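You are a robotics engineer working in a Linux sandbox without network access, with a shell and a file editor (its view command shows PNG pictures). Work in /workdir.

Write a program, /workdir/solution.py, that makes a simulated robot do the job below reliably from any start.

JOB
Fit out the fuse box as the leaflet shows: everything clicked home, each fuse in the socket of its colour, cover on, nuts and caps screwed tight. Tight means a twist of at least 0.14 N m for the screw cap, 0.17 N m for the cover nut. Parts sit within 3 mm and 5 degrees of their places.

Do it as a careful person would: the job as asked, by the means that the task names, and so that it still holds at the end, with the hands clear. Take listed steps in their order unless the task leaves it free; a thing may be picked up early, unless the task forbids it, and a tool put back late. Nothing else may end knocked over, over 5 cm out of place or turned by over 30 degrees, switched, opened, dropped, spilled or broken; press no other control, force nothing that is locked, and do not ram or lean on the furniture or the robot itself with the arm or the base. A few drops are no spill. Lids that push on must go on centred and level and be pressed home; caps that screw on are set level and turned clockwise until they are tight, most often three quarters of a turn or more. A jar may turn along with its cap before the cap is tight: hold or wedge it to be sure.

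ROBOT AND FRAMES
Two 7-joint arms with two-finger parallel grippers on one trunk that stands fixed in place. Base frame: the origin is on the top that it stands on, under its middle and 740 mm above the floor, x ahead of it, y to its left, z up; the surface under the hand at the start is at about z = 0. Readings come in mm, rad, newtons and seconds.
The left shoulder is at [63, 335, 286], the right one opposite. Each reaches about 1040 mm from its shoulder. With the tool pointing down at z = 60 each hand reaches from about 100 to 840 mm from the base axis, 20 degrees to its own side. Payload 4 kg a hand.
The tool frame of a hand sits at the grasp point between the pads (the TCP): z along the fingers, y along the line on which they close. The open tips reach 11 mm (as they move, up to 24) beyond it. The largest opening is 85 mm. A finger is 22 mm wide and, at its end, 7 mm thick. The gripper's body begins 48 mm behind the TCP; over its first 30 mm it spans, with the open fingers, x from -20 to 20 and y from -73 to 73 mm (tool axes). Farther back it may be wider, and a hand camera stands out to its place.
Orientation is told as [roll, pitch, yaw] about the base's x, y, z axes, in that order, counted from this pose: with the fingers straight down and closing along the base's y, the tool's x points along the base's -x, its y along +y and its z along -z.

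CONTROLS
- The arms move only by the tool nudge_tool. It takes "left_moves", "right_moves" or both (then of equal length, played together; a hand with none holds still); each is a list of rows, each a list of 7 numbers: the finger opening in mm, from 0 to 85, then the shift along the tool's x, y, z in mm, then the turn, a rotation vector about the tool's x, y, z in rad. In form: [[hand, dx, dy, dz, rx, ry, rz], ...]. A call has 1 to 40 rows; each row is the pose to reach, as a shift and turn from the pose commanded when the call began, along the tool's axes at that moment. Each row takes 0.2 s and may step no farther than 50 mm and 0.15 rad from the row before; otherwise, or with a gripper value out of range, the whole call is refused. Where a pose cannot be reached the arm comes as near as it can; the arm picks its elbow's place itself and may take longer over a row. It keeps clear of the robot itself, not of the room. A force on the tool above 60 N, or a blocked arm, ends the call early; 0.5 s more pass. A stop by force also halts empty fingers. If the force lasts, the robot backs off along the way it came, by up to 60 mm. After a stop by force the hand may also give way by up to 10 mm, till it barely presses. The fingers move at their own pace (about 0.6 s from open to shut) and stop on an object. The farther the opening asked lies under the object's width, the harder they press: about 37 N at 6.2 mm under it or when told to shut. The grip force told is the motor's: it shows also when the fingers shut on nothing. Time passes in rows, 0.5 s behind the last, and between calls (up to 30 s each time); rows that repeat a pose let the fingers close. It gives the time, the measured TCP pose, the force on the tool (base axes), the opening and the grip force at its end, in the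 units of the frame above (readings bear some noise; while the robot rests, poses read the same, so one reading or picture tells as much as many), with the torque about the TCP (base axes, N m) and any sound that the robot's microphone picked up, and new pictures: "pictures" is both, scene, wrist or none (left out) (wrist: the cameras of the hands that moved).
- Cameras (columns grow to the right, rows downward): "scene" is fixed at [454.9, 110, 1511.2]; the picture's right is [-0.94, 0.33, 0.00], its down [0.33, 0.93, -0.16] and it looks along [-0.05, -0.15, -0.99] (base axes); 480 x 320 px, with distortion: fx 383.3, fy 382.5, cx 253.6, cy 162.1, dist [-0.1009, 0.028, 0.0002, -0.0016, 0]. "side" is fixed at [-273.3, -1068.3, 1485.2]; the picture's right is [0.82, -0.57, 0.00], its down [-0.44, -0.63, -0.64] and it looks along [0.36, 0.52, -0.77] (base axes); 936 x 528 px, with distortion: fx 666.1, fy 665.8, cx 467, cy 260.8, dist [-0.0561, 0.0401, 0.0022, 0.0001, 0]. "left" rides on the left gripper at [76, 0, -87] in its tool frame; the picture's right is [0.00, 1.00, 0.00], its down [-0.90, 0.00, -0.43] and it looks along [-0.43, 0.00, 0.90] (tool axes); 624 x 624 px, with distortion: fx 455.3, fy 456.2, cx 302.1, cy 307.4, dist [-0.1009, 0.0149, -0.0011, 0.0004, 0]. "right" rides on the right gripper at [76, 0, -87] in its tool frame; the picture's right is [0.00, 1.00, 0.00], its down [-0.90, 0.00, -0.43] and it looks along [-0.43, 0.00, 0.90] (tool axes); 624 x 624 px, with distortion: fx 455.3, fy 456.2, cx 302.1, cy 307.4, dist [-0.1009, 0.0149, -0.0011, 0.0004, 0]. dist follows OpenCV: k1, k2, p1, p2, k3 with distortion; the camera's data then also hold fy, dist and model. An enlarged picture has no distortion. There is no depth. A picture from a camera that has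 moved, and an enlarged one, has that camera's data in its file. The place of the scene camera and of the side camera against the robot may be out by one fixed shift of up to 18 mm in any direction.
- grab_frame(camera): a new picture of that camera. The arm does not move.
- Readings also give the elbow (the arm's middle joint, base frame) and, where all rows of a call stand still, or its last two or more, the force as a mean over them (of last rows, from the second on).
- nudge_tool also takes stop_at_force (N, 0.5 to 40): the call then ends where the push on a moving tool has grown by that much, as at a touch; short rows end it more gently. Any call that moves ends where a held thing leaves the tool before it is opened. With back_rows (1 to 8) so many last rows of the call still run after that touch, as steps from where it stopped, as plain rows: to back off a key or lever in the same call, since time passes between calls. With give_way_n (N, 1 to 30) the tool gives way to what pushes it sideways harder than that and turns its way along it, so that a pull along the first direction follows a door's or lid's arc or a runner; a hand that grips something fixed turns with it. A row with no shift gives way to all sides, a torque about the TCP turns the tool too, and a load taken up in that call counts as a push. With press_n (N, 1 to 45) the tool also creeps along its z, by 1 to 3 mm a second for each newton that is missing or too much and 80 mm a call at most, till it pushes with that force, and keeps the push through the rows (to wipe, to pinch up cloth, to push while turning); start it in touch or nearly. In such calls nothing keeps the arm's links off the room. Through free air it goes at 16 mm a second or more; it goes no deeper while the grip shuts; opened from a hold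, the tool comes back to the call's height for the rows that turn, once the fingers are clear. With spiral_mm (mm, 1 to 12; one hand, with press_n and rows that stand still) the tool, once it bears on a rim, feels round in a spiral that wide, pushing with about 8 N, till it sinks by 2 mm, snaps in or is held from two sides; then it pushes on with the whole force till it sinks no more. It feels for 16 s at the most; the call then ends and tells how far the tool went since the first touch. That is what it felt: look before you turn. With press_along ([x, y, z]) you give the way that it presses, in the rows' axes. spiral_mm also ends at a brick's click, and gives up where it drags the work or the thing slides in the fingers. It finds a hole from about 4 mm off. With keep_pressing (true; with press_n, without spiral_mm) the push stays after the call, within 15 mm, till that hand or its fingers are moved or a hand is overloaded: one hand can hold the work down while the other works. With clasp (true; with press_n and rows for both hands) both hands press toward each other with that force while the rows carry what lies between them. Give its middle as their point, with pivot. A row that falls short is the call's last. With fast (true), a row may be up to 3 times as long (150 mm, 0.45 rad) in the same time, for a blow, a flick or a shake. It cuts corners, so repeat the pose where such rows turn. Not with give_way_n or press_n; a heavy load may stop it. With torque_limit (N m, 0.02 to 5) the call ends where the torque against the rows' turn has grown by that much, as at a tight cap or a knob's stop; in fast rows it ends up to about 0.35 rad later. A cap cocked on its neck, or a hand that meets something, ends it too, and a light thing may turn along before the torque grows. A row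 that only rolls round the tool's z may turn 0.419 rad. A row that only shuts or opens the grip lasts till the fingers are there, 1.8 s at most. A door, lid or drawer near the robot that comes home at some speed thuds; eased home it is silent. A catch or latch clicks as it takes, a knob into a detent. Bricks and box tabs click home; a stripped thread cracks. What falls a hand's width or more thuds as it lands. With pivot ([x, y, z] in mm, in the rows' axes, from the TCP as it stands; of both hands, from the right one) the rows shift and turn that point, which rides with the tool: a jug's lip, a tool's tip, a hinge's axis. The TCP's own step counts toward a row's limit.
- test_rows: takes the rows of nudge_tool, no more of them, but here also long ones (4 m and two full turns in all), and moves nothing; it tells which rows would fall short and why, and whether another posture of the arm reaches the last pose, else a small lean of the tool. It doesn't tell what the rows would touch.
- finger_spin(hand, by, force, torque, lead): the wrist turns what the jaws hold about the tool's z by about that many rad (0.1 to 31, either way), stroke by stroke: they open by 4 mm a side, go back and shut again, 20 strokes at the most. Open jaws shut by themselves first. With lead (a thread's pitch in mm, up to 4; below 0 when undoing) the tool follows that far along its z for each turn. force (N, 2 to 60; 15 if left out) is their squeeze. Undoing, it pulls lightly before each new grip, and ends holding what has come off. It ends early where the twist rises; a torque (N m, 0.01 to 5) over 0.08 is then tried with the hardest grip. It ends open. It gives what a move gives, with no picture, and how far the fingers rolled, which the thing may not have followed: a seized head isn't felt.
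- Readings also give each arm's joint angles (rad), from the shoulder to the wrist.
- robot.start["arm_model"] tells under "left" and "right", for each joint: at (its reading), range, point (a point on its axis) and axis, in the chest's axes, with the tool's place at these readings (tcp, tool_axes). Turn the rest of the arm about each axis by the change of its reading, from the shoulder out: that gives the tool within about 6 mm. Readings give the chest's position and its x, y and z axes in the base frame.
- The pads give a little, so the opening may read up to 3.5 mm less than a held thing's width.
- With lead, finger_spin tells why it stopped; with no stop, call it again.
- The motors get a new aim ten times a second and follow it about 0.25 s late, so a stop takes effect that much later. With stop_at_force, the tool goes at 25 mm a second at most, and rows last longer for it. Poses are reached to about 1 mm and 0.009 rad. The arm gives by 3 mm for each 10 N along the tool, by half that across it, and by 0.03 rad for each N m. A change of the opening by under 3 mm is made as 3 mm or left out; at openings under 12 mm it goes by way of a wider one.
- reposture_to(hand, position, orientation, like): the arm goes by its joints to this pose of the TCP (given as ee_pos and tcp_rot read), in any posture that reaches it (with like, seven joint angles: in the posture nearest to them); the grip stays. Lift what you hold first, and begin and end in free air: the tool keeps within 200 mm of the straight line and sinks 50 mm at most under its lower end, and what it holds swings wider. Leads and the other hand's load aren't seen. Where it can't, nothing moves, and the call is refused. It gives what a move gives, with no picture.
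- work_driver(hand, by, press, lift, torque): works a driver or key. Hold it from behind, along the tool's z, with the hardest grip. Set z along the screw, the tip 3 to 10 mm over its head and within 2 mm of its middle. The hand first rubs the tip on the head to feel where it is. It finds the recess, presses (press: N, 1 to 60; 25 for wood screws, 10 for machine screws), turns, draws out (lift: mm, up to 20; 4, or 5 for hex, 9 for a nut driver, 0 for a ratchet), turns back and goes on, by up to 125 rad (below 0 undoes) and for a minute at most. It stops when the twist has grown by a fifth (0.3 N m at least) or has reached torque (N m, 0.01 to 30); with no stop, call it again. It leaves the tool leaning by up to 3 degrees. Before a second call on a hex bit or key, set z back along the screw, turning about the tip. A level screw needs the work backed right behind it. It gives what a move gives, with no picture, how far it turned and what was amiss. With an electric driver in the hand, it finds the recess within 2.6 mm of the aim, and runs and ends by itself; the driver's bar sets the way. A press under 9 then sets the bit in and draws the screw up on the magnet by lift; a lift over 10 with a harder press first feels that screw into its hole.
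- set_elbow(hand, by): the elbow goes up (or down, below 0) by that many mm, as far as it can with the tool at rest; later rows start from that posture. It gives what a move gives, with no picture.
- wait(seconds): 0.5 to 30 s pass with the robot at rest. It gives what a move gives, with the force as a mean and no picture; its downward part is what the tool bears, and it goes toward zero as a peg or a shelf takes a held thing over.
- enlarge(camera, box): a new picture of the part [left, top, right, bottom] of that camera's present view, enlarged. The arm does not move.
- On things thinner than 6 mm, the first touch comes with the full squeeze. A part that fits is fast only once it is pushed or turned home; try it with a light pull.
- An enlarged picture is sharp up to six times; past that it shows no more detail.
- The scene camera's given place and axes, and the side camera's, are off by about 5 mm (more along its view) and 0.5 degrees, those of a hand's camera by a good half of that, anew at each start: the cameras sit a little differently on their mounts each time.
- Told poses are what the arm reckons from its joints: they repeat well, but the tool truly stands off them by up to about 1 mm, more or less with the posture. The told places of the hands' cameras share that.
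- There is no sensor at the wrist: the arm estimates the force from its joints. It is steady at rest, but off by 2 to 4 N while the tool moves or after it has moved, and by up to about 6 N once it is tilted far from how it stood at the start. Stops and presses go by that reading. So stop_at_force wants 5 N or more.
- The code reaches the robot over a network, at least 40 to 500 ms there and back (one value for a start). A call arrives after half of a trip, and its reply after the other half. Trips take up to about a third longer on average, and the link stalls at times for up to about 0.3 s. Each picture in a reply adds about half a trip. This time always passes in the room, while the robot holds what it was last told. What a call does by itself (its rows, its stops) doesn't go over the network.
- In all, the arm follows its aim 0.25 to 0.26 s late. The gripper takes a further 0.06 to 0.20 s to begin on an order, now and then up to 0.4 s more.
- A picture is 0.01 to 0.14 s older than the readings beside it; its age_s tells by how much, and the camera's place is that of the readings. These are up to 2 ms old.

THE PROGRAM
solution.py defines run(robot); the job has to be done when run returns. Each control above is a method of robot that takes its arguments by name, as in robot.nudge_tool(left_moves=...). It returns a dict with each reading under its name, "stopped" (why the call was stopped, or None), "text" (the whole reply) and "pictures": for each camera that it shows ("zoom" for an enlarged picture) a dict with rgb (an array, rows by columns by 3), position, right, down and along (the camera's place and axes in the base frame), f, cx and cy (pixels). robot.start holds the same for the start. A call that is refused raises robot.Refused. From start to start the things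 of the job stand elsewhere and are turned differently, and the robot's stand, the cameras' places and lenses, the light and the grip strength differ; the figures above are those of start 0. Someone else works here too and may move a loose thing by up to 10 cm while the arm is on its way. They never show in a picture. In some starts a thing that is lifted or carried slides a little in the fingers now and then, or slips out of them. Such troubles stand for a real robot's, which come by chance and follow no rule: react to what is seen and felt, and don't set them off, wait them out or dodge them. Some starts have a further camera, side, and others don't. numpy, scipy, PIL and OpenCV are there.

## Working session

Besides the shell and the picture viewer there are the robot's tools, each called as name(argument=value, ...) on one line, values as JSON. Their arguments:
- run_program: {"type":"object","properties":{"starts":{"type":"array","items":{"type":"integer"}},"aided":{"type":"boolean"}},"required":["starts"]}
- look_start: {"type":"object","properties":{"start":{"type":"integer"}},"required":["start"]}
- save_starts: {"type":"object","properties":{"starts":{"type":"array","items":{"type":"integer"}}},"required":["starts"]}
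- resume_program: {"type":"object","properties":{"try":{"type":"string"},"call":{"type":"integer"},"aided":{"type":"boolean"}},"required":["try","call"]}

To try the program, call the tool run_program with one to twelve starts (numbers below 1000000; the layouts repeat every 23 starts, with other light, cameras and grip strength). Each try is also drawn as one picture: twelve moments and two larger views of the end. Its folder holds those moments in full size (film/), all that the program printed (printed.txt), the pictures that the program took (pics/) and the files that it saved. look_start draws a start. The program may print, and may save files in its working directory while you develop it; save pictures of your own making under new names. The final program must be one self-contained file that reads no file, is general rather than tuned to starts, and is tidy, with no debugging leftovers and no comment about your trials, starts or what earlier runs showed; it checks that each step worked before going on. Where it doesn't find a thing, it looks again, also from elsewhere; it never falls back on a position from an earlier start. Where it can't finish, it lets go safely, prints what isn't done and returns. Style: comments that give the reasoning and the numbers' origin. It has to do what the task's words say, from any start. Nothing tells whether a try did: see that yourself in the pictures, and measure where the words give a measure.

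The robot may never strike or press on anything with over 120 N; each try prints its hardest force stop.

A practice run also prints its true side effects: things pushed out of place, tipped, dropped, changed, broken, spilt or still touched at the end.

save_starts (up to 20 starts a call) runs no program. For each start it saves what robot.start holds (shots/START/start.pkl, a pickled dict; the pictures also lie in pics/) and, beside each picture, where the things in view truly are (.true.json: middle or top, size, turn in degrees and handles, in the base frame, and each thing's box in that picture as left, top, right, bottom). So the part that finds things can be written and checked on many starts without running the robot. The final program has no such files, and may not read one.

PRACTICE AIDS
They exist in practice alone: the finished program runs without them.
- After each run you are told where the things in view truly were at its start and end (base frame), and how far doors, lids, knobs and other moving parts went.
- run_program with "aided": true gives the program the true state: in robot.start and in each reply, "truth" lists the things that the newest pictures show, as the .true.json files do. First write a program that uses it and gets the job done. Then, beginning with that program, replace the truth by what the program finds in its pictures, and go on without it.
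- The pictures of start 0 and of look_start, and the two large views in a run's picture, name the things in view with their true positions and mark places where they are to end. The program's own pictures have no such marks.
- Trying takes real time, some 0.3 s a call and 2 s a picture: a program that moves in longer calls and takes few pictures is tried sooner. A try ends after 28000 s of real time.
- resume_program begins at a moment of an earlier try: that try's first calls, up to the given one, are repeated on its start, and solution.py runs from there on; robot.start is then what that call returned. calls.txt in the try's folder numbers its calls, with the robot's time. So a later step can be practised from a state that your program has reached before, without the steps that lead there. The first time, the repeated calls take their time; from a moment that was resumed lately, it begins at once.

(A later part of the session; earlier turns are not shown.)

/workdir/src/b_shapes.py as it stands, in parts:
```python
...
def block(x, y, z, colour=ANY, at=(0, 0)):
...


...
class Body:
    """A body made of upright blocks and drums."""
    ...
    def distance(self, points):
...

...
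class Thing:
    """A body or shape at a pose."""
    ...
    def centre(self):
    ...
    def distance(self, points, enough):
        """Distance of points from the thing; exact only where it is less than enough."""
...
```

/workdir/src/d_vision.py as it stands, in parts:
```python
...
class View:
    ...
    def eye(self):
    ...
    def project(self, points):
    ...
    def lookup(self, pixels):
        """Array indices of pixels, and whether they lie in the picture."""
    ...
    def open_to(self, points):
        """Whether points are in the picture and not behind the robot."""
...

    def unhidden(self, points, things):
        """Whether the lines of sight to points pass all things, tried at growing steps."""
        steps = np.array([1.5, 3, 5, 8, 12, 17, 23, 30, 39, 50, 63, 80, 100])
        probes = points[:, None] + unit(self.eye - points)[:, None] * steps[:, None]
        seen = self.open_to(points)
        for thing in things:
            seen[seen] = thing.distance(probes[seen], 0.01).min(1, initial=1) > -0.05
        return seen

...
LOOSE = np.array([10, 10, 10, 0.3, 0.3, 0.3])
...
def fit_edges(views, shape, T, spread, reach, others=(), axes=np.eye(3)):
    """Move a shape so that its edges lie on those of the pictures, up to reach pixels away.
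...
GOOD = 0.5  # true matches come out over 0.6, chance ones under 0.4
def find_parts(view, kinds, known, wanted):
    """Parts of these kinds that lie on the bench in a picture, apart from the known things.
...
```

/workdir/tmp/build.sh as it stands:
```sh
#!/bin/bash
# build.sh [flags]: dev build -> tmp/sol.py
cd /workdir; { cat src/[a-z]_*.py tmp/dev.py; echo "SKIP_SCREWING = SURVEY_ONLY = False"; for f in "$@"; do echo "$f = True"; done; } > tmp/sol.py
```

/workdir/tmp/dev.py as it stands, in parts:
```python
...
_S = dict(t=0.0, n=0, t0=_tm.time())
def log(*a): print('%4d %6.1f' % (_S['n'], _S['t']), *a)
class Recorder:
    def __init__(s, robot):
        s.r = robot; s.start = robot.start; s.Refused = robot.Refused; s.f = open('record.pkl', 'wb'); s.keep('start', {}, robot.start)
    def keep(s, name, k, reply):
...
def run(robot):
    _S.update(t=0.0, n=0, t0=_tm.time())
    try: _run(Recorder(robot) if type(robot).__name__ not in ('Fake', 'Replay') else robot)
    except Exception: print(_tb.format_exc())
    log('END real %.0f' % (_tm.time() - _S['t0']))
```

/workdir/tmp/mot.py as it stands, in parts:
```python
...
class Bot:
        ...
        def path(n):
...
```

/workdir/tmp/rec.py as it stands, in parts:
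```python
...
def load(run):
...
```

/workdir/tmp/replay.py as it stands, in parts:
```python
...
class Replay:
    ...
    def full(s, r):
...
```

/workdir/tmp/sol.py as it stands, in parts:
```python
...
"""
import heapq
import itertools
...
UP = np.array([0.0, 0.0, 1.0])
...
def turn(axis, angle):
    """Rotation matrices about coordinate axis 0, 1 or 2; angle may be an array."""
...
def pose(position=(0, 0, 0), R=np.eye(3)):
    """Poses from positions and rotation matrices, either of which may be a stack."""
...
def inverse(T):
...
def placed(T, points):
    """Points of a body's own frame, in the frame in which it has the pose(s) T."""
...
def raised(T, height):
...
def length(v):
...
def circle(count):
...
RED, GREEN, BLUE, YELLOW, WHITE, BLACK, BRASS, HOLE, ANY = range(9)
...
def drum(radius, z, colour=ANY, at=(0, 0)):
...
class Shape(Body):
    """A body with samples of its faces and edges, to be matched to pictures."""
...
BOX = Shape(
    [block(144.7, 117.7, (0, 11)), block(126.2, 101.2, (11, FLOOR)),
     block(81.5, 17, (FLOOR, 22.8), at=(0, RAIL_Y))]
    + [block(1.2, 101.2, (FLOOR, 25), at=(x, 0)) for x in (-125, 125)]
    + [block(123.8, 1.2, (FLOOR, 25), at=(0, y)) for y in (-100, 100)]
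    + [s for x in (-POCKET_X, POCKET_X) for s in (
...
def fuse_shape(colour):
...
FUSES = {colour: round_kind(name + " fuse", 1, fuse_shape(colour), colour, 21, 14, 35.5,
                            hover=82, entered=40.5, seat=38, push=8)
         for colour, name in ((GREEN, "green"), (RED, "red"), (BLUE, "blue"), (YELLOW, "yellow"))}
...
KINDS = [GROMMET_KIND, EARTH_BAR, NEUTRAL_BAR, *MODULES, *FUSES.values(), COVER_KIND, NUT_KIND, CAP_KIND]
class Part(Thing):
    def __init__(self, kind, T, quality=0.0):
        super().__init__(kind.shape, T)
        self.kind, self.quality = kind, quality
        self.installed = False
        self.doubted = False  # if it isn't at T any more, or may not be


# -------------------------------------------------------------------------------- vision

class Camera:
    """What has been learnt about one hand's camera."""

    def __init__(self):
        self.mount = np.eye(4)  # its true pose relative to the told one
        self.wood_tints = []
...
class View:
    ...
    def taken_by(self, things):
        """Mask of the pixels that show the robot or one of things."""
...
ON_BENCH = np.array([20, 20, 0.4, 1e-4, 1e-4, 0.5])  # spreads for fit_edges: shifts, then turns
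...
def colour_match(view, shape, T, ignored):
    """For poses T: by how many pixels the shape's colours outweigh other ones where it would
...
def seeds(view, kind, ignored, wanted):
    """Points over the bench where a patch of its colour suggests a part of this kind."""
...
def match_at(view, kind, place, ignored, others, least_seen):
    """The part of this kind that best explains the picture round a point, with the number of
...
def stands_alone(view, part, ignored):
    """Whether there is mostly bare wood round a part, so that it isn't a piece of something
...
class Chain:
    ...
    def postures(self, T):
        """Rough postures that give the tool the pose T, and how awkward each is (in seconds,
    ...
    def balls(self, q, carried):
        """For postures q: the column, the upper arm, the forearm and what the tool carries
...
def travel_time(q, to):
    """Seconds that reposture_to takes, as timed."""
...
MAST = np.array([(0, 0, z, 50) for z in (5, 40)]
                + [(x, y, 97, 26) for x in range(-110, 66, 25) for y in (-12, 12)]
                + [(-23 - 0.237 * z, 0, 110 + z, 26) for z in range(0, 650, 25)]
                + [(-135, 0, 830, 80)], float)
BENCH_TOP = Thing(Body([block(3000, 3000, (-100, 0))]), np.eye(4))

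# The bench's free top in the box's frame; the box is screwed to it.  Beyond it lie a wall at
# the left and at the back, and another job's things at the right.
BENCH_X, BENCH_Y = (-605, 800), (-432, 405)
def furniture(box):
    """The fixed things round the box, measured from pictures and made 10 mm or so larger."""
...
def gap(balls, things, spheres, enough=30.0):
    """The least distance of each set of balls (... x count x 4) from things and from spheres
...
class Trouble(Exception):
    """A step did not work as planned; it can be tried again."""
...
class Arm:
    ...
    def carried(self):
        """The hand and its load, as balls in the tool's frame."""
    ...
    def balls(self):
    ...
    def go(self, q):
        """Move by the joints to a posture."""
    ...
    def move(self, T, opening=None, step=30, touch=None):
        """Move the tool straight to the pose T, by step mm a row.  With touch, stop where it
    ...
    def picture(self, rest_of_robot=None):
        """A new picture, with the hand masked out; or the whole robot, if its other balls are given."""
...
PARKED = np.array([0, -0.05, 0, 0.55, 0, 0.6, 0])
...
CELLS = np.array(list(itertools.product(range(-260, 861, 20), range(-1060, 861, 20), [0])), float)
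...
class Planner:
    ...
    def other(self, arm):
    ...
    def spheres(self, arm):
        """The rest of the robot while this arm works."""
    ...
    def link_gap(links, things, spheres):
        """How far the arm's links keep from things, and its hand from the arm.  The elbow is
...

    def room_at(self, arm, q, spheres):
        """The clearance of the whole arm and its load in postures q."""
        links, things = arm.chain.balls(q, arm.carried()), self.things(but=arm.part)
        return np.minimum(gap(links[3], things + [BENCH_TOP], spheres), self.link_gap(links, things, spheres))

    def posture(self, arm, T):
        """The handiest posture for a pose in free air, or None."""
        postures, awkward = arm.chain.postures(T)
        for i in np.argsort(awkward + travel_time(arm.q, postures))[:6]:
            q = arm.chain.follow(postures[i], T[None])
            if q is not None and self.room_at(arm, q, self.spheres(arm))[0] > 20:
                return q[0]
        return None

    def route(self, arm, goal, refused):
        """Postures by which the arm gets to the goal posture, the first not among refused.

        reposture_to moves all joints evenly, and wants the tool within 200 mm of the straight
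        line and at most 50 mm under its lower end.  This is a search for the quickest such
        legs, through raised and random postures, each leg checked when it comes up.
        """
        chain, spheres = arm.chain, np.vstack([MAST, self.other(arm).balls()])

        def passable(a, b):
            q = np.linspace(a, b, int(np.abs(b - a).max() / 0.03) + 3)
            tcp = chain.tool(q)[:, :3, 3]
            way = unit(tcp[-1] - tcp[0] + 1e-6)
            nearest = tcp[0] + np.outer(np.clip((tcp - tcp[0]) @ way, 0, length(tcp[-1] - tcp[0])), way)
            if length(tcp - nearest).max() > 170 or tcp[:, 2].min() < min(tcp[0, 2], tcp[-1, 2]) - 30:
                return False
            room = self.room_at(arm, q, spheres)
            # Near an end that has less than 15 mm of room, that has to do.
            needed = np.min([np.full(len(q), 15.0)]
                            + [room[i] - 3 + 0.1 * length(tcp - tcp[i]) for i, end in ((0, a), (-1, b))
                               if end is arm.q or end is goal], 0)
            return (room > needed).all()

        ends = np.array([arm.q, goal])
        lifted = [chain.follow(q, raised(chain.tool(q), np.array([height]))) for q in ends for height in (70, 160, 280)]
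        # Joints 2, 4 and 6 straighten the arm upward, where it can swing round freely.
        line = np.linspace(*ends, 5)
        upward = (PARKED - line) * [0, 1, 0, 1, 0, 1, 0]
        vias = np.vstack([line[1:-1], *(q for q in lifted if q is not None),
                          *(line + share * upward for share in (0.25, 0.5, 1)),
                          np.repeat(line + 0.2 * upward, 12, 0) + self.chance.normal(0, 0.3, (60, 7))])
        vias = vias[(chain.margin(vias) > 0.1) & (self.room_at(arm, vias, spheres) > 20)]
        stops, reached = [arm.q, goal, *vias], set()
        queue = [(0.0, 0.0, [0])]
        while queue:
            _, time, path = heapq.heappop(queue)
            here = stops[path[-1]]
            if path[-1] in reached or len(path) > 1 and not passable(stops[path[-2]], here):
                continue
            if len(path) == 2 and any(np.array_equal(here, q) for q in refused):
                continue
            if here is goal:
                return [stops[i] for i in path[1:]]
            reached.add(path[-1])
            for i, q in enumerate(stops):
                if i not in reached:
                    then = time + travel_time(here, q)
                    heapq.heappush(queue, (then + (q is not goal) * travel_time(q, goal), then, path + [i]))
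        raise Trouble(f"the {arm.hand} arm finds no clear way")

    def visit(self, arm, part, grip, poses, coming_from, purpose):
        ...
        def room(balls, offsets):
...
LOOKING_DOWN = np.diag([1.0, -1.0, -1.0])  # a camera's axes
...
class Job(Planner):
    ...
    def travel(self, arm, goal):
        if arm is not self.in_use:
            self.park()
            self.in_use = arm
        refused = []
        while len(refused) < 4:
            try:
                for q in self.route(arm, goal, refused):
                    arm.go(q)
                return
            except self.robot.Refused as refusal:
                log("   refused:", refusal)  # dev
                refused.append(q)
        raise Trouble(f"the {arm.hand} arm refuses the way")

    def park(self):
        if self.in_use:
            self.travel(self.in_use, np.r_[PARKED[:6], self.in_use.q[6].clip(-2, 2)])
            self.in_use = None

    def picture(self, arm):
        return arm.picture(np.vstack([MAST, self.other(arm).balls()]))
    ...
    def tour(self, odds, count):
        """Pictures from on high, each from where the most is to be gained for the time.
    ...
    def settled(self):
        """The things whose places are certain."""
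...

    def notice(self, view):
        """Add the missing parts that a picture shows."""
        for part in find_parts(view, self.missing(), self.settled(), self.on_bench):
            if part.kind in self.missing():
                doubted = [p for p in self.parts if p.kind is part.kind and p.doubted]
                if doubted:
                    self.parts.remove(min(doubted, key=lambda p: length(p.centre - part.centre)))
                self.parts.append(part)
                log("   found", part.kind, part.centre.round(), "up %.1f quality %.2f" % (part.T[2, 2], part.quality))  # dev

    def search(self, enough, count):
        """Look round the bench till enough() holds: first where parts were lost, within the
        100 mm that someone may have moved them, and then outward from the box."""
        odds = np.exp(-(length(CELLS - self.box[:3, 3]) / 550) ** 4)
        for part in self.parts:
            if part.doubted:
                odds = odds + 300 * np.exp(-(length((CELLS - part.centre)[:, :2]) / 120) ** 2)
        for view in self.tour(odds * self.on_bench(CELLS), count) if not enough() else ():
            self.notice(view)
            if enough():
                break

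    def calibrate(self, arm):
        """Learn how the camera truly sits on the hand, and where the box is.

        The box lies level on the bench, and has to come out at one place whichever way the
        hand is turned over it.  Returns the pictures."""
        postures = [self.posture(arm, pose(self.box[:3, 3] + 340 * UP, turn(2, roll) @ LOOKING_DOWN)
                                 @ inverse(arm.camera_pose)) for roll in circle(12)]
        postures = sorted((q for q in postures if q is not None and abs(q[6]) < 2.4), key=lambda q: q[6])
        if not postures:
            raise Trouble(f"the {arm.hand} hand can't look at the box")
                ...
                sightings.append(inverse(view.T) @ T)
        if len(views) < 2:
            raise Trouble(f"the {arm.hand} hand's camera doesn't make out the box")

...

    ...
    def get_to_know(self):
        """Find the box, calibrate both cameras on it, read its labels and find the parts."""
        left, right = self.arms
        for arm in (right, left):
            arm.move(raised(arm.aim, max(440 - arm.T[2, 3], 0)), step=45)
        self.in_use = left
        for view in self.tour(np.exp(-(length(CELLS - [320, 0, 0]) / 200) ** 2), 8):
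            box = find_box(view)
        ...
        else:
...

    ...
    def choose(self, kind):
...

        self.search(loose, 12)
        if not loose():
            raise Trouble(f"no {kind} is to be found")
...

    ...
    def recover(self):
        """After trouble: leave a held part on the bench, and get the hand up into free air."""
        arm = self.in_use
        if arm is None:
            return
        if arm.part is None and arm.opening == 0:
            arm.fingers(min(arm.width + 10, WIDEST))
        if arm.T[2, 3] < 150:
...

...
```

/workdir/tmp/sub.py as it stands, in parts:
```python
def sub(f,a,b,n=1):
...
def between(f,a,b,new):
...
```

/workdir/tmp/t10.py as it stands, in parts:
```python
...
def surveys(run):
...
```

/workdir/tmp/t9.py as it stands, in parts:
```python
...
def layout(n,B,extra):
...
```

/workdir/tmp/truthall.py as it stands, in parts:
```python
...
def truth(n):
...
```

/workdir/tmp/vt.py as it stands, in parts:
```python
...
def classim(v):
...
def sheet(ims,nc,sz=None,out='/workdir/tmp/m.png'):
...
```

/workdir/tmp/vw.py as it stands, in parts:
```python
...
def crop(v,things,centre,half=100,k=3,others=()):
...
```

```bash
cd /workdir; cat tmp/sub.py; cat tmp/vw.py; cat tmp/fake.py; cat tmp/t9.py; cat tmp/t11.py; ls; ls runs 2>/dev/null | tail -20
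```

```text
def sub(f,a,b,n=1):
    f='/workdir/src/'+{x[0]:x for x in __import__('os').listdir('/workdir/src')}[f] if len(f)==1 else f
    s=open(f).read(); assert s.count(a)>=1,(f,a); assert n==0 or s.count(a)==1,('many',f,a); open(f,'w').write(s.replace(a,b))
def between(f,a,b,new):
    f='/workdir/src/'+{x[0]:x for x in __import__('os').listdir('/workdir/src')}[f] if len(f)==1 else f
    s=open(f).read(); assert s.count(a)==1,(f,a); i=s.index(a); j=s.index(b,i+1) if b else len(s); open(f,'w').write(s[:i]+new+s[j:])
"""views from a recorded run, with the run's calibration (parsed from printed.txt)"""
import re
from vt import *
from rec import load, pic
class Run:
    def __init__(s, run):
        s.rec=load(run); s.text=open(f'/workdir/runs/{run}/printed.txt').read(); s.cam={h:Camera() for h in HANDS}; s.box={}
        for m in re.finditer(r'(\d+) +[\d.]+ +mount \[(.*?)\] \[(.*?)\] box \[(.*?)\]',s.text):
            h=s.rec[int(m[1])][1]['camera']; f=lambda t:np.array(t.split(),float)
            s.cam[h].mount=pose(f(m[2]),Rotation.from_rotvec(f(m[3])/1000).as_matrix()); s.box[h]=f(m[4])
        for i,(n,k,r) in enumerate(s.rec[:40]):
            if n=='grab_frame': s.view(i)
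    def tool(s,i,h=None):
        h=h or s.rec[i][1]['camera']
        while isinstance(s.rec[i][2],str) or h+'_ee_pos' not in s.rec[i][2]: i-=1
        r=s.rec[i][2]; return pose(r[h+'_ee_pos'],rpy(r[h+'_tcp_rot'])), r[h+'_opening']
    def view(s,i):
        h=s.rec[i][1]['camera']; T,o=s.tool(i)
        return View(pic(s.rec[i][2],h),s.cam[h],balls_at(T,hand_balls(o)))
def crop(v,things,centre,half=100,k=3,others=()):
    im=draw(v,things,k); u=(v.project(centre)*k).astype(int); im=cv2.copyMakeBorder(im,*[half*k]*4,cv2.BORDER_CONSTANT)
    return im[u[1]:u[1]+2*half*k,u[0]:u[0]+2*half*k]
"""Kinematic stand-in for the robot, with perfect sight: tests planner and control flow."""
import sys,pickle,time
sys.path.insert(0,'/workdir/tmp')
import sol
from sol import *
class Refused(Exception): pass
class Fake:
    offline=True; Refused=Refused
    def __init__(s,start):
        s.start=start; s.C={h:Chain(start,h) for h in HANDS}; s.q={h:np.array(start[h+'_joint angles']) for h in HANDS}
        s.op={h:85. for h in HANDS}; s.t=0; s.job=None; s.width=0; s.legs=0
    def reply(s,**k):
        r=dict(stopped=None,time_s=s.t,**k); sol._S['t']=s.t; sol._S['n']+=1
        for h in HANDS:
            T=s.C[h].tool(s.q[h]); r.update({h+'_ee_pos':T[:3,3].tolist(),h+'_tcp_rot':Rotation.from_matrix(T[:3,:3]@TOOL_DOWN).as_euler('xyz').tolist(),h+'_joint angles':s.q[h].tolist(),h+'_opening':s.op[h],h+'_force':[0,0,0]})
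        return r
    def reposture_to(s,hand,position,orientation,like):
        s.t+=travel_time(s.q[hand],np.array(like)); s.q[hand]=np.array(like); s.legs+=1; return s.reply()
    def nudge_tool(s,left_moves=None,right_moves=None,**k):
        h='left' if left_moves else 'right'; rows=np.array(left_moves or right_moves); T0=s.C[h].tool(s.q[h])
        assert len(rows)<=40 and length(np.diff(np.vstack([np.zeros(3),rows[:,1:4]]),axis=0)).max()<=50
        for r in rows:
            T=T0@pose(r[1:4],Rotation.from_rotvec(r[4:]).as_matrix()); old=sol.LIMIT_MARGIN; sol.LIMIT_MARGIN=0.0
            q=s.C[h].follow(s.q[h],T[None]); sol.LIMIT_MARGIN=old
            if q is not None: s.q[h]=q[0]
        s.op[h]=rows[-1,0] or s.width; s.t+=0.5+0.2*len(rows); return s.reply()
    def grab_frame(s,camera):
        p=dict(s.start['pictures'][camera]); arm=s.job.arms[camera=='right']; T=s.C[camera].tool(s.q[camera])@arm.camera_pose
        p.update(position=T[:3,3],right=T[:3,0],down=T[:3,1],along=T[:3,2]); return s.reply(pictures={camera:p})
if __name__=='__main__':
    r=Fake(pickle.load(open('/workdir/shots/1/start.pkl','rb'))); t=time.time(); j=r.job=Job(r); print(len(j.lookouts),time.time()-t)
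    B=pose((323,16,0),turn(2,-np.pi/2)); sol.find_box=lambda v:B; sol.fit_edges=lambda v,s,T,*a,**k:(T,1.); sol.find_parts=lambda *a:[]
    j.get_to_know(); print(r.t,r.legs,time.time()-t)
from fake import *
from truthall import truth
def layout(n,B,extra):
    parts=[]; fuses=list(FUSES.values())
    names={'cable grommet':GROMMET_KIND,'screw cap':CAP_KIND,'fuse box cover':COVER_KIND,'earth bar':EARTH_BAR,'neutral bar':NEUTRAL_BAR,'main switch':MODULES[0],'earth-leakage breaker':MODULES[1],'staircase timer':MODULES[2],'bell transformer':MODULES[3]}
    for t in truth(n):
        k=fuses.pop() if t['name']=='bottle fuse' else names[t['name']]
        parts.append(Part(k,pose([*t['centre'][:2],0],turn(2,np.radians(t['yaw'])))@k.rests[int(t['tilt']>10)]))
    return parts+[Part(k,pose([x,y,0])) for k,x,y in extra]
def trial(n,B,parts):
    r=Fake(pickle.load(open(f'/workdir/shots/{n}/start.pkl','rb'))); j=r.job=Job(r)
    sol.fit_edges=lambda v,s,T,*a,**k:(T,1.); sol.colour_match=lambda *a:(1,1,1); sol.SKIP_SCREWING=True
    j.box=B; j.furniture=furniture(B); j.parts=parts; j.socket_colours=tuple(FUSES)
    for a in j.arms: a.box=B; r.q[a.hand]=PARKED.copy()
    for a in j.arms: a._read(r.reply()); a.aim=a.T
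    V=type('V',(),dict(taken_by=lambda s,t:0))(); j.picture=lambda arm:V; Arm.picture=lambda *a:V; j.look_closely=lambda a,p:None; j.press_home=lambda arm,k,home:arm.move(home) or True
    take=j.take
    def take2(part,pick): r.width=pick.grip.width; take(part,pick)
    j.take=take2
    for k,g in j.steps():
        log('STEP',k)
        if not j.fit(k,g): print('FAILED',k)
    j.park(); return r
if __name__=='__main__':
    B=pose((325,15,0),turn(2,-np.pi/2)); t=time.time()
    l=sol.log; sol.log=lambda *a:l(*a) if 'plan' in a[0] else 0
    r=trial(1,B,layout(1,B,[(GROMMET_KIND,128,117),(GROMMET_KIND,22,195),(NUT_KIND,147,64),(NUT_KIND,-5,408)])); print(r.t,r.legs,time.time()-t)
"""perception regression: every survey view, all kinds"""
from t10 import *
from truthall import truth
import glob,os
NAMES={'cable grommet':'grommet','screw cap':'cap','fuse box cover':'cover','staircase timer':'timer','bottle fuse':'fuse'}
def check(run,bad,stats):
    n=int(run.split('start')[1])%23; R,box,views=surveys(run); T=[(NAMES.get(t['name'],t['name']),np.array(t['centre']),t['tilt']>10) for t in truth(n)]
    fur=furniture(box)
    def wanted(P):
        x,y,_=placed(inverse(box),P).T; return (x>BENCH_X[0])&(x<BENCH_X[1])&(y>BENCH_Y[0])&(y<BENCH_Y[1])
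    t=time.time(); seen={i:find_parts(v,KINDS,fur,wanted) for i,v in list(views.items())[:14]}; stats['t']+=time.time()-t; stats['views']+=len(seen)
    every=[(i,p) for i in seen for p in seen[i]]
    for i,p in every:
        name='fuse' if 'fuse' in p.kind.name else p.kind.name
        near=[(length((p.centre-c)[:2]),l) for nm,c,l in T if nm==name]
        d,l=min(near,default=(1e3,0))
        if name in('grommet','nut') and d>10:
            clash=any(length((p.centre-c)[:2])<35 for _,c,_ in T); d,l=(1e3 if clash or not any(j!=i and o.kind is p.kind and length(o.centre-p.centre)<10 for j,o in every) and p.quality<.7 else 0),False
        ok=d<7 and (p.T[2,2]>.9 if not l else abs(p.T[2,2])<.1)
        stats['ok' if ok else 'bad']+=1
        if ok: stats['q'].setdefault(name,[]).append(p.quality)
        else: print('BAD',run,i,p.kind,p.centre.round(),'up %.0f q %.2f d %.0f'%(p.T[2,2],p.quality,d)); bad.append(crop(views[i],[p],p.centre,60,2))
    for i,v in views.items():
        if i not in seen: continue
        taken=v.taken_by(fur)
        for nm,c,l in T:
            r={'cover':170,'fuse':28,'cap':25,'grommet':20}.get(nm,55 if 'bar' not in nm else 38)
            P=c+r*np.vstack([turn(2,circle(16))[:,:,0],[0,0,0]]); idx,ins=v.lookup(v.project(P))
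            if ins.all() and not taken[idx].any() and not any(length((p.centre-c)[:2])<12 for p in seen[i]):
                stats['miss']+=1; print('MISS',run,i,nm,c); bad.append(crop(v,[],c,60,2))
if __name__=='__main__':
    bad=[]; stats=dict(ok=0,bad=0,miss=0,t=0,views=0,q={})
    for pat in sys.argv[1:]:
        for f in sorted(glob.glob(f'/workdir/runs/{pat}/layout.pkl')): check(f.split('/')[-2],bad,stats)
    print({k:v for k,v in stats.items() if k!='q'}); print({k:np.percentile(v,[0,10,50]).round(2).tolist() for k,v in stats['q'].items()})
    if bad: sheet(bad[:30],6)
data
pics
runs
shots
solution.py
src
start0
tmp
008_start0
009_start0
010_start0
011_start0
012_start0
013_start0
014_start1
015_start1
016_start1
017_start0
017_start10
017_start11
017_start2
017_start3
017_start4
017_start5
017_start6
017_start7
017_start8
017_start9
```

```bash
cd /workdir; python - <<'E'
import pickle,glob,numpy as np
np.set_printoptions(precision=2,suppress=True,linewidth=200)
for s in range(23):
    try: st=pickle.load(open(f'shots/{s}/start.pkl','rb'))
    except Exception as e: print(s,e); continue
    print(s, st['left_ee_pos'], st['left_tcp_rot'], st['right_ee_pos'], st['right_tcp_rot'], list(st['pictures']))
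E
cat tmp/replay.py; cat tmp/t10.py
```

```text
0 [456.6, 57.1, 384.9] [0.0, 0.0, 0.0] [427.8, -395.7, 337.4] [0.0, 0.0, 0.0] ['scene', 'right', 'left', 'side']
1 [403.3, 221.3, 334.4] [0.0, -0.002, 0.0] [493.6, -229.6, 310.5] [0.0, -0.004, -0.004] ['scene', 'right', 'left', 'side']
2 [444.0, 313.5, 370.6] [0.0, -0.002, 0.0] [431.6, -158.5, 312.4] [0.0, 0.0, 0.0] ['scene', 'right', 'left', 'side']
3 [499.6, 213.3, 281.0] [0.0, -0.002, 0.0] [505.4, -200.1, 279.0] [0.0, -0.002, 0.0] ['scene', 'right', 'left', 'side']
4 [417.1, 193.5, 324.1] [0.0, 0.0, 0.0] [367.9, -81.0, 333.5] [0.0, 0.0, -0.002] ['scene', 'right', 'left', 'side']
5 [429.7, 452.7, 313.3] [0.0, 0.0, 0.0] [375.8, 14.7, 341.9] [0.0, 0.0, 0.0] ['scene', 'right', 'left', 'side']
6 [498.0, 476.4, 289.9] [0.0, 0.0, 0.0] [375.7, -20.2, 291.8] [0.0, 0.0, 0.0] ['scene', 'right', 'left', 'side']
7 [457.3, 47.0, 385.1] [0.0, 0.0, 0.002] [439.1, -321.2, 333.7] [0.003, -0.002, -0.004] ['scene', 'right', 'left', 'side']
8 [429.4, 165.2, 314.3] [0.0, 0.0, 0.0] [434.0, -151.9, 294.6] [0.0, 0.0, 0.0] ['scene', 'right', 'left', 'side']
9 [458.8, -29.5, 384.9] [0.0, 0.0, 0.0] [388.3, -595.3, 303.4] [0.0, 0.0, 0.002] ['scene', 'right', 'left', 'side']
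10 [480.0, 255.1, 299.5] [0.0, 0.0, 0.0] [451.6, -86.7, 316.3] [0.0, 0.0, 0.0] ['scene', 'right', 'left', 'side']
11 [452.2, -83.6, 311.8] [0.002, 0.0, -0.002] [457.1, -559.9, 294.2] [0.0, -0.002, -0.002] ['scene', 'right', 'left', 'side']
12 [439.5, 135.4, 345.3] [0.0, 0.0, -0.002] [402.7, -220.7, 369.8] [0.002, 0.0, 0.003] ['scene', 'right', 'left', 'side']
13 [355.1, 125.3, 371.4] [0.0, 0.0, 0.0] [425.6, -174.8, 355.2] [0.0, -0.002, 0.0] ['scene', 'right', 'left', 'side']
14 [459.1, -19.5, 379.3] [0.0, 0.0, 0.0] [411.9, -441.6, 302.8] [0.0, 0.0, 0.0] ['scene', 'right', 'left', 'side']
15 [441.2, 442.6, 356.6] [0.0, 0.0, 0.002] [372.2, -54.1, 302.4] [0.0, 0.0, 0.0] ['scene', 'right', 'left', 'side']
16 [432.8, 453.8, 343.0] [0.0, 0.0, 0.0] [451.7, 85.1, 306.8] [0.002, 0.0, -0.007] ['scene', 'right', 'left', 'side']
17 [437.1, 449.7, 315.4] [0.0, 0.0, 0.0] [375.7, -20.8, 297.1] [0.0, 0.0, 0.0] ['scene', 'right', 'left', 'side']
18 [350.4, 298.2, 367.8] [0.0, 0.002, 0.0] [376.0, -12.4, 314.6] [0.0, 0.0, 0.0] ['scene', 'right', 'left', 'side']
19 [435.7, 145.9, 294.3] [0.002, 0.002, -0.002] [484.0, -247.4, 306.2] [0.0, -0.002, 0.0] ['scene', 'right', 'left', 'side']
20 [458.1, -28.9, 384.8] [0.002, 0.002, -0.002] [409.6, -562.7, 371.2] [0.0, 0.0, 0.0] ['scene', 'right', 'left', 'side']
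21 [362.1, 101.9, 347.0] [0.0, 0.0, 0.0] [490.2, -234.1, 281.0] [0.0, 0.0, 0.002] ['scene', 'right', 'left', 'side']
22 [436.3, 324.1, 371.2] [0.0, 0.0, 0.002] [376.2, 5.3, 318.5] [-0.002, 0.0, -0.002] ['scene', 'right', 'left', 'side']
"""replay(run, upto, path): run a solution on recorded replies up to (and incl.) call `upto`; returns (module, job, frames)."""
import sys, importlib.util, io, contextlib
sys.path.insert(0,'/workdir/tmp')
from rec import *
class Stop(BaseException): pass
class Replay:
    class Refused(Exception): pass
    def __init__(s, rec, upto, S): s.rec, s.upto, s.i, s.S = rec, upto, 0, S; s.start = s.full(rec[0][2])
    def full(s, r):
        r = dict(r); r['pictures'] = {c: pic(r, c) for c in r['pictures']}; return r
    def __getattr__(s, name):
        def call(**k):
            s.i += 1; s.S._S['n'] = s.i
            if s.i > s.upto or s.i >= len(s.rec): raise Stop()
            n, kk, r = s.rec[s.i]
            if n != name: print('MISMATCH', s.i, n, name); raise Stop()
            if isinstance(r, str): raise s.Refused(r)
            s.S._S['t'] = r.get('time_s', s.S._S['t'])
            return s.full(r)
        return call
def module(path):
    spec = importlib.util.spec_from_file_location('sol', path); S = importlib.util.module_from_spec(spec); sys.modules['sol'] = S; spec.loader.exec_module(S); return S
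def replay(run, upto, path=None, quiet=True):
    S = module(path or f'/workdir/runs/{run}/solution.py'); rec = load(run); R = Replay(rec, upto, S)
    frames = {}
    with contextlib.redirect_stdout(io.StringIO()) if quiet else contextlib.nullcontext():
        try: S._run(R)
        except Stop:
            tb = sys.exc_info()[2]
            while tb: frames[tb.tb_frame.f_code.co_name] = dict(tb.tb_frame.f_locals); tb = tb.tb_next
    job = frames.get('run', {}).get('job')
    return S, job, frames, R
from vw import *
import sol
def surveys(run):
    R=Run(run); box,parts,cols=pickle.load(open(f'/workdir/runs/{run}/layout.pkl','rb'))
    start=R.rec[0][2]; chains={h:Chain(start,h) for h in HANDS}
    views={}
    for i,(n,k,r) in enumerate(R.rec):
        if n=='grab_frame':
            h=k['camera']; j=i
            while isinstance(R.rec[j][2],str) or 'left_ee_pos' not in R.rec[j][2]: j-=1
            rr=R.rec[j][2]
            balls=np.vstack([MAST]+[np.hstack(chains[x].balls(np.array([rr[x+'_joint angles']]),hand_balls(rr[x+'_opening'])))[0] for x in HANDS])
            views[i]=View(pic(r,h),R.cam[h],balls)
    return R,box,views
if __name__=='__main__':
    K={k.name:k for k in KINDS}; ims=[]
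    for run,name,call in (('017_start0','yellow fuse',25),('017_start0','earth bar',None),('017_start2','green fuse',None),('017_start4','grommet',29),('017_start4','yellow fuse',31),('017_start9','grommet',20)):
        R,box,views=surveys(run); parts=pickle.load(open(f'/workdir/runs/{run}/layout.pkl','rb'))[1]
        n,T,q=min((p for p in parts if p[0]==name),key=lambda p:p[2]); p=Part(K[n],T,q)
        vis=[i for i,v in views.items() if v.open_to(p.centre[None])[0]]; print(run,name,vis)
        i=call if call in vis else vis[0] if not call else min(vis,key=lambda i:abs(i-call))
        ims.append(crop(views[i],[p],p.centre,70,3))
    sheet(ims,3)
```

```bash
cd /workdir; for s in 5 6 8 10; do echo == $s; grep -E "refused|Not done" runs/017_start$s/printed.txt | cut -c1-260 | head -5; done; cat tmp/rec.py | head -40; cat tmp/vt.py
```

```text
== 5
   5   11.2    refused: it found no way there; nothing moved
   7   12.9    refused: it found no way there; nothing moved
   9   14.6    refused: it found no way there; nothing moved
  11   16.6    refused: it found no way there; nothing moved
  15   22.4    refused: it found no way there; nothing moved
== 6
   4    9.0    refused: it found no way there; nothing moved
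  10   20.3    refused: it found no way there; nothing moved
  12   22.1    refused: it found no way there; nothing moved
  14   23.7    refused: it found no way there; nothing moved
  16   25.7    refused: it found no way there; nothing moved
== 8
  11   24.3    refused: it found no way there; nothing moved
  13   26.1    refused: it found no way there; nothing moved
  15   27.7    refused: it found no way there; nothing moved
  17   29.2    refused: it found no way there; nothing moved
Not done: the left arm refuses the way
== 10
  10   19.5    refused: it found no way there; nothing moved
  12   21.9    refused: it found no way there; nothing moved
  14   23.9    refused: it found no way there; nothing moved
  16   25.8    refused: it found no way there; nothing moved
Not done: the left arm refuses the way
import pickle, sys, numpy as np, cv2
def load(run):
    out=[]
    with open(f'/workdir/runs/{run}/record.pkl','rb') as f:
        while True:
            try: out.append(pickle.load(f))
            except EOFError: break
    return out
def pic(reply, cam):
    p=dict(reply['pictures'][cam]); p['rgb']=cv2.imdecode(p['rgb'], cv2.IMREAD_UNCHANGED); return p
def show(rec,a,b):
    for i in range(a,min(b+1,len(rec))):
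        name,k,r=rec[i]
        hand='left' if (k.get('hand')=='left' or 'left_moves' in k or k.get('camera')=='left') else 'right'
        kk={x:(('%d rows last %s'%(len(v),np.round(v[-1],2).tolist())) if x.endswith('_moves') else np.round(v,2).tolist() if isinstance(v,list) else v) for x,v in k.items() if x not in('like','hand','camera')}
        if isinstance(r,str): print(i,name,hand,kk,'REFUSED',r); continue
        if name in('grab_frame','enlarge'): print(i,name,hand); continue
        print(i,name[:5],hand,kk,'\n      t',r.get('time_s'),'pos',r.get(hand+'_ee_pos'),'rot',r.get(hand+'_tcp_rot'),'F',r.get(hand+'_force'),'open',r.get(hand+'_opening'),r.get(hand+'_finger_force'),'|',r.get('stopped'),r.get('heard'))
if __name__=='__main__':
    show(load(sys.argv[1]),int(sys.argv[2]),int(sys.argv[3]))
import sys,pickle,json,time
sys.path.insert(0,'/workdir/tmp')
from sol import *
np.set_printoptions(precision=2,suppress=True,linewidth=170)
def rpy(r): return Rotation.from_euler('xyz',r).as_matrix()@TOOL_DOWN
def handballs(p,R,op):
    b=hand_balls(op); return np.c_[placed(pose(p,R),b[:,:3]),b[:,3]]
def startview(n,h,cam=None):
    st=pickle.load(open(f'/workdir/shots/{n}/start.pkl','rb'))
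    return View(st['pictures'][h],cam or Camera(),handballs(st[h+'_ee_pos'],rpy(st[h+'_tcp_rot']),85))
def shotview(s,cam=None): return View(s['pic'],cam or Camera(),handballs(*s['pose'],s['opening']))
PAL=np.array([[0,0,255],[0,255,0],[255,0,0],[0,220,255],[255,255,255],[120,0,120]])
def classim(v):
    im=(v.maps[:6,...,None]*PAL[:,None,None]).max(0); im[v.wood]=np.maximum(im[v.wood],[20,50,70]); return im.astype(np.uint8)
def draw(v,things,k=1,mask=True):
    im=np.clip(v.smooth[:,:,::-1],0,255).astype(np.uint8).copy()
    if mask:
        c,_=cv2.findContours(v.blocked,cv2.RETR_LIST,cv2.CHAIN_APPROX_NONE); cv2.drawContours(im,c,-1,(0,255,0),1)
    im=cv2.resize(im,None,fx=k,fy=k,interpolation=cv2.INTER_CUBIC)
    for t in things:
        P=placed(t.T,t.shape.outline(placed(inverse(t.T),v.eye))[0]); P=P[v.unhidden(P,things)]
        for u in ((v.project(P)+.5)*k-.5).round().astype(int): im[u[1]:u[1]+1+(k>1),u[0]:u[0]+1+(k>1)]=(255,0,255)
        if hasattr(t,'kind'): u=(v.project(t.centre)*k).astype(int); cv2.putText(im,'%s %.2f'%(t.kind.name[:9],t.quality),(int(u[0])-20,int(u[1])-14*k),0,.42,(255,255,0),1)
    return im
def sheet(ims,nc,sz=None,out='/workdir/tmp/m.png'):
    if sz: ims=[cv2.resize(i,(sz,sz),interpolation=cv2.INTER_AREA) for i in ims]
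    ims=list(ims)+[ims[0]*0]*(-len(ims)%nc); cv2.imwrite(out,np.vstack([np.hstack(ims[i:i+nc]) for i in range(0,len(ims),nc)]))
```

```bash
cd /workdir; python - <<'E'
import sys; sys.path.insert(0,'tmp')
from sub import *
sub('f','''BENCH_TOP = Thing(Body([block(3000, 3000, (-100, 0))]), np.eye(4))
''','''BENCH_TOP = Thing(Body([block(3000, 3000, (-100, 0))]), np.eye(4))
# Routes keep 15 mm over this, and so over any loose part that isn't where it is believed to be.
CLUTTER = Thing(BENCH_TOP.shape, pose(70 * UP))
''')
between('h','    def room_at(','    def posture(','''    def room_at(self, arm, q, spheres):
        """For postures q, the clearance of the whole arm and its load: from the known things
        in one row, and from the clutter in another."""
        links, things = arm.chain.balls(q, arm.carried()), self.things(but=arm.part)
        return np.array([np.minimum(gap(links[3], things + [BENCH_TOP], spheres), self.link_gap(links, things, spheres)),
                         gap(links[3], [CLUTTER], MAST)])

''')
sub('h','self.room_at(arm, q, self.spheres(arm))[0] > 20','self.room_at(arm, q, self.spheres(arm)).min() > 20')
sub('h','''"""Postures by which the arm gets to the goal posture, the first not among refused.
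''','''"""Postures by which the arm gets to the goal posture, the first not among refused; or None.
''')
sub('h','''np.min([np.full(len(q), 15.0)]
                            + [room[i] - 3 +''','''np.min([np.full(room.shape, 15.0)]
                            + [room[:, [i]] - 3 +''')
sub('h','(self.room_at(arm, vias, spheres) > 20)]','(self.room_at(arm, vias, spheres).min(0) > 20)]')
sub('h','''        raise Trouble(f"the {arm.hand} arm finds no clear way")
''','''        return None
''')
between('i','        refused = []\n','    def park(','''        refused = []
        for _ in range(5):
            route = self.route(arm, goal, refused)
            if route is None:
                if arm.T[2, 3] < 300:  # from higher up there are more ways
                    arm.move(raised(arm.aim, 50))
                continue
            try:
                for q in route:
                    arm.go(q)
                return
            except self.robot.Refused as refusal:
                log("   refused:", refusal)  # dev
                refused.append(q)
        raise Trouble(f"the {arm.hand} arm finds no clear way")

''')
between('i','    def notice(','    def search(','''    def notice(self, view):
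        """Bring the list of loose parts up to date with a picture."""
        loose = [part for part in self.parts if not part.installed]
        for part in loose:
            if not part.doubted and view.shows_bare(part): log("   bare", part.kind, part.centre.round())  # dev
            part.doubted |= view.shows_bare(part)
        # A half-hidden part may have been taken for a smaller one of its colour, so all that
        # have the colour of a missing kind are matched anew, and the larger match prevails.
        colours = {kind.colour for kind in self.missing()}
        known = [t for t in self.settled() if t not in loose or t.kind.colour not in colours]
        for part in find_parts(view, [kind for kind in KINDS if kind.colour in colours], known, self.on_bench):
            rivals = [p for p in self.parts if p.overlaps(part)]
            if all(p.doubted or p.weight < part.weight for p in rivals):
                self.parts = [p for p in self.parts if p not in rivals] + [part]
                if not any(p.kind is part.kind and not p.doubted for p in rivals): log("   found", part.kind, part.centre.round(), "up %.1f quality %.2f" % (part.T[2, 2], part.quality), [p.kind.name for p in rivals])  # dev
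        missing = self.missing()
        self.parts = [p for p in self.parts if not p.doubted or p.kind in missing]

''')
sub('c','''        self.doubted = False  # if it isn't at T any more, or may not be
''','''        self.doubted = False  # if it isn't at T any more, or may not be

    @property
    def weight(self):
        """How much it counts against another match at the same place."""
        return np.inf if self.installed else self.quality * self.shape.radius

    def overlaps(self, other):
        return min(a.distance(b.centre[None], 6)[0] for a, b in ((self, other), (other, self))) < 6
''')
sub('d','''    def unhidden(self''','''    def shows_bare(self, thing):
        """Whether there is bare wood where a thing should appear."""
        points = placed(thing.T, thing.shape.skin)
        return (self.open_to(points) & self.wood[self.lookup(self.project(points))[0]]).mean() > 0.8

    def unhidden(self''')
between('i','        postures = [self.posture(arm, pose(self.box','        if len(views) < 2:','''        postures = {roll: self.posture(arm, pose(self.box[:3, 3] + 340 * UP, turn(2, roll) @ LOOKING_DOWN)
                                       @ inverse(arm.camera_pose)) for roll in circle(12)}
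        rolls = [roll for roll, q in postures.items() if q is not None and abs(q[6]) < 2.4]
        views, sightings = [], []
        while rolls and len(views) < 3:
            roll = rolls.pop(np.argmin([travel_time(arm.q, postures[roll]) for roll in rolls]))
            try:
                self.travel(arm, postures[roll])
            except Trouble:
                continue
            view = self.picture(arm)
            T, support = fit_edges([view], BOX, self.box, LOOSE * [1, 1, 1, 0.1, 0.1, 0.1], 18)
            log("   box", round(np.degrees(roll)), (T @ inverse(self.box))[:3, :3].round(4)[[2, 0, 1], [1, 2, 0]], T[:3, 3].round(1), "support %.2f" % support)  # dev
            if support > GOOD:
                views.append(view)
                sightings.append(inverse(view.T) @ T)
                rolls = [other for other in rolls if np.cos(other - roll) < 0.1]  # a quarter turn away
''')
between('i','        left, right = self.arms\n','        for view in self.tour(np.exp(-(length(CELLS - [320','''        # The arms start side by side, and the one nearer to the middle may block the other.
        waiting = sorted(self.arms, key=lambda arm: -abs(arm.T[1, 3]))
        for self.in_use in waiting * 2:
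            with contextlib.suppress(Trouble):
                self.park()
''')
sub('i','''        if self.in_use:
            self.travel(self.in_use, np.r_[PARKED[:6], self.in_use.q[6].clip(-2, 2)])
            self.in_use = None
''','''        arm = self.in_use
        if arm and np.abs(arm.q - PARKED)[:6].max() > 0.05:
            self.travel(arm, np.r_[PARKED[:6], arm.q[6].clip(-2, 2)])
        self.in_use = None
''')
sub('a','import heapq','import contextlib\nimport heapq')
sub('i','''        self.search(loose, 12)
''','''        # A lost part of any kind may be in the way, so it is looked for at once.
        self.search(lambda: not any(p.doubted for p in self.parts), 3)
        self.search(loose, 14)
''')
E
python - <<'E'
s=open('/workdir/tmp/dev.py').read()
s=s.replace("def log(*a): print('%4d %6.1f' % (_S['n'], _S['t']), *a)","""import builtins as _bi
def log(*a):
    _bi.print('%4d %6.1f' % (_S['n'], _S['t']), *a, file=_S.get('f'), flush=True)
def print(*a):
    log('PRINT', *a)
    if 'f' in _S: _bi.print(_S['n'], *[str(x)[-600:] for x in a])""")
s=s.replace("s.f = open('record.pkl', 'wb');","_S['f'] = open('log.txt', 'w'); s.f = open('record.pkl', 'wb');")
s=s.replace("    log('END real","    print('END sim %.0f' % _S['t'], 'real")
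open('/workdir/tmp/dev.py','w').write(s)
s=open('/workdir/tmp/vw.py').read()
s=s.replace("s.text=open(f'/workdir/runs/{run}/printed.txt').read()","import os; f=f'/workdir/runs/{run}/log.txt'; s.text=open(f if os.path.exists(f) else f'/workdir/runs/{run}/printed.txt').read()")
open('/workdir/tmp/vw.py','w').write(s)
E
grep -n "from sol import" tmp/*.py | head -3; tail -5 tmp/dev.py
```

```text
tmp/fake.py:5:from sol import *
tmp/vt.py:3:from sol import *
def run(robot):
    _S.update(t=0.0, n=0, t0=_tm.time())
    try: _run(Recorder(robot) if type(robot).__name__ not in ('Fake', 'Replay') else robot)
    except Exception: print(_tb.format_exc())
    print('END sim %.0f' % _S['t'], 'real %.0f' % (_tm.time() - _S['t0']))
```

```bash
cd /workdir; sed -i 's/^from sol import \*$/from sol import *\nfrom builtins import print/' tmp/vt.py tmp/fake.py; bash tmp/build.sh SKIP_SCREWING; cd tmp; (time python t11.py '017_start[0-3]') 2>&1 | tail -22
```

```text
MISS 017_start0 30 fuse [ 226. -461.   25.]
BAD 017_start2 29 grommet [241. 321.  13.] up 0 q 0.55 d 0
MISS 017_start2 35 fuse [ 148. -168.   25.]
MISS 017_start2 35 cap [ 419. -396.   17.]
{'ok': 194, 'bad': 1, 'miss': 3, 't': 162.30416560173035, 'views': 39}
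{'bell transformer': [0.77, 0.79, 0.8], 'neutral bar': [0.55, 0.7, 0.89], 'earth bar': [0.65, 0.66, 0.9], 'cap': [0.54, 0.58, 0.7], 'nut': [0.61, 0.68, 0.81], 'grommet': [0.63, 0.78, 0.84], 'fuse': [0.5, 0.59, 0.79], 'cover': [0.94, 0.94, 0.98], 'timer': [0.85, 0.87, 0.92], 'earth-leakage breaker': [0.69, 0.69, 0.8], 'main switch': [0.65, 0.74, 0.85]}

real	2m45.443s
user	2m56.867s
sys	0m0.572s
```

View /workdir/tmp/m.png

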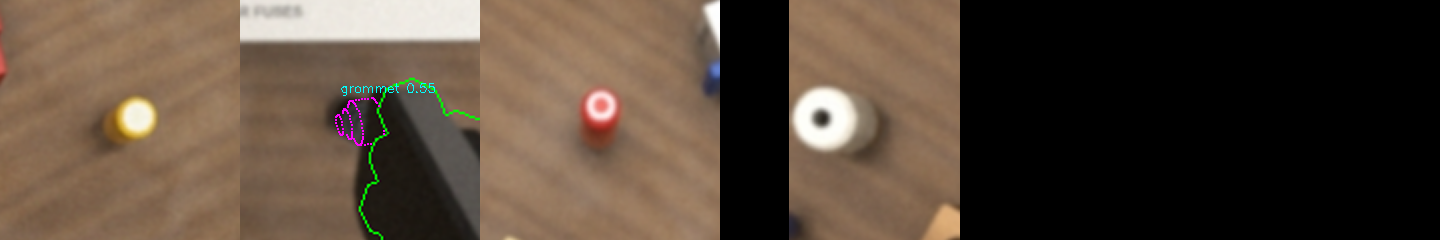

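```bash
cd /workdir/tmp; cat > t12.py <<'E'
from t10 import *
import sol
cases=[('017_start0',30,(226,-461,25),YELLOW),('017_start2',35,(148,-168,25),RED)]
ims=[]
for run,i,c,col in cases:
    R,box,views=surveys(run); v=views[i]; c=np.array(c,float); k=FUSES[col]; ig=v.taken_by([])
    S=seeds(v,k,ig,lambda P:length((P-c)[:,:2])<40); print(S)
    for s in S:
        p,m=match_at(v,k,s,ig,[],.7)
        if p:
            sc,j,w=colour_match(v,p.shape,p.T,ig); print(p.centre,p.T[2,2],p.quality,m,'colour',sc/j,j,'sup',fit_edges([v],p.shape,p.T,ON_BENCH,4)[1],stands_alone(v,p,ig)); ims.append(crop(v,[p],c,30,6))
    u=v.project(c).astype(int); ims.append(cv2.resize(classim(v)[u[1]-30:u[1]+30,u[0]-30:u[0]+30],None,fx=6,fy=6,interpolation=0))
sheet(ims,4)
E
python t12.py
```

```text
[array([ 221.9 , -469.26,   10.4 ])]
[ 222.88 -463.54   24.9 ] 0.9999999999999951 0.46153846153846156 39.70333905219623 colour 0.5689767772919083 327.5794845733283 sup 0.49056603773584906 True
[array([ 144.45, -169.37,   10.4 ])]
[ 149.62 -168.89   24.9 ] 0.9999999999999978 0.03253450697218556 11.544347442941403 colour 0.06902017330681617 357.2842244900369 sup 0.6779661016949152 True
```

View /workdir/tmp/m.png

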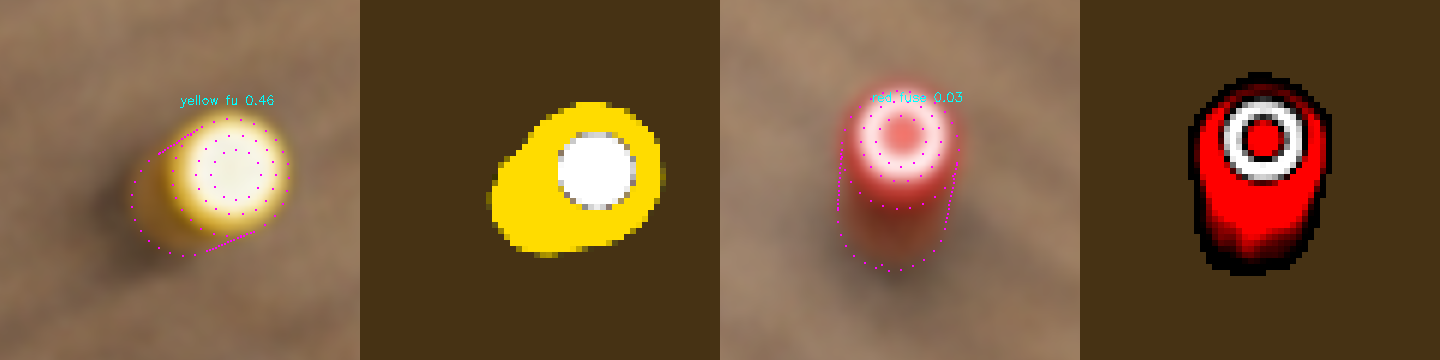

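```bash
cd /workdir/tmp; cat > t12.py <<'E'
from t10 import *
from truthall import truth
import sol,glob,copy
def A(c): return fuse_shape(c)
def B(c): return Shape([drum(6,(0,5)),drum(8,(5,10),c),drum(10.4,(10,45.7),c),drum(7,(45.7,49.7))])
def C(c):
    s=B(c); s.skin_colour[s.skin[:,2]>45.5]=ANY; return s
def D(c):
    s=fuse_shape(c); s.skin_colour[s.skin[:,2]>45.5]=ANY; return s
out={f.__name__:[] for f in (A,B,C,D)}
for f in sorted(glob.glob('/workdir/runs/017*/layout.pkl')):
    run=f.split('/')[-2]; R,box,views=surveys(run); parts=pickle.load(open(f,'rb'))[1]; T=[np.array(t['centre']) for t in truth(int(run.split('start')[1])) if t['name']=='bottle fuse']
    for name,P,q in parts:
        if 'fuse' not in name: continue
        k0=[k for k in KINDS if k.name==name][0]; c=placed(P,k0.shape.centre); c2=min(T,key=lambda t:length(t-c))
        if length(c2-c)>10: continue
        ks={}
        for f in (A,B,C,D): k=ks[f.__name__]=copy.copy(k0); k.shape=f(k0.colour)
        for i,v in list(views.items())[:14]:
            ig=v.taken_by(furniture(box)); Q=c+28*np.vstack([turn(2,circle(16))[:,:,0],[0,0,0]]); idx,ins=v.lookup(v.project(Q))
            if not ins.all() or ig[idx].any(): continue
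            S=seeds(v,k0,ig,lambda P:length((P-c)[:,:2])<60)
            for n,k in ks.items():
                r=[match_at(v,k,s,ig,[],.7)[0] for s in S]; out[n].append(max([p.quality for p in r if p and length(p.centre-c2)<8],default=0))
for n,v in out.items(): v=np.array(v); print(n,len(v),(v<.5).sum(),(v<.35).sum(),np.percentile(v,[0,5,10,25,50]))
E
time python t12.py
```

```text
A 63 12 9 [0.   0.   0.07 0.53 0.79]
B 63 17 15 [0.   0.   0.   0.42 0.7 ]
C 63 47 42 [0. 0. 0. 0. 0.]
D 63 42 39 [0.   0.   0.   0.   0.08]
real	0m14.183s
user	0m13.865s
sys	0m0.811s
```

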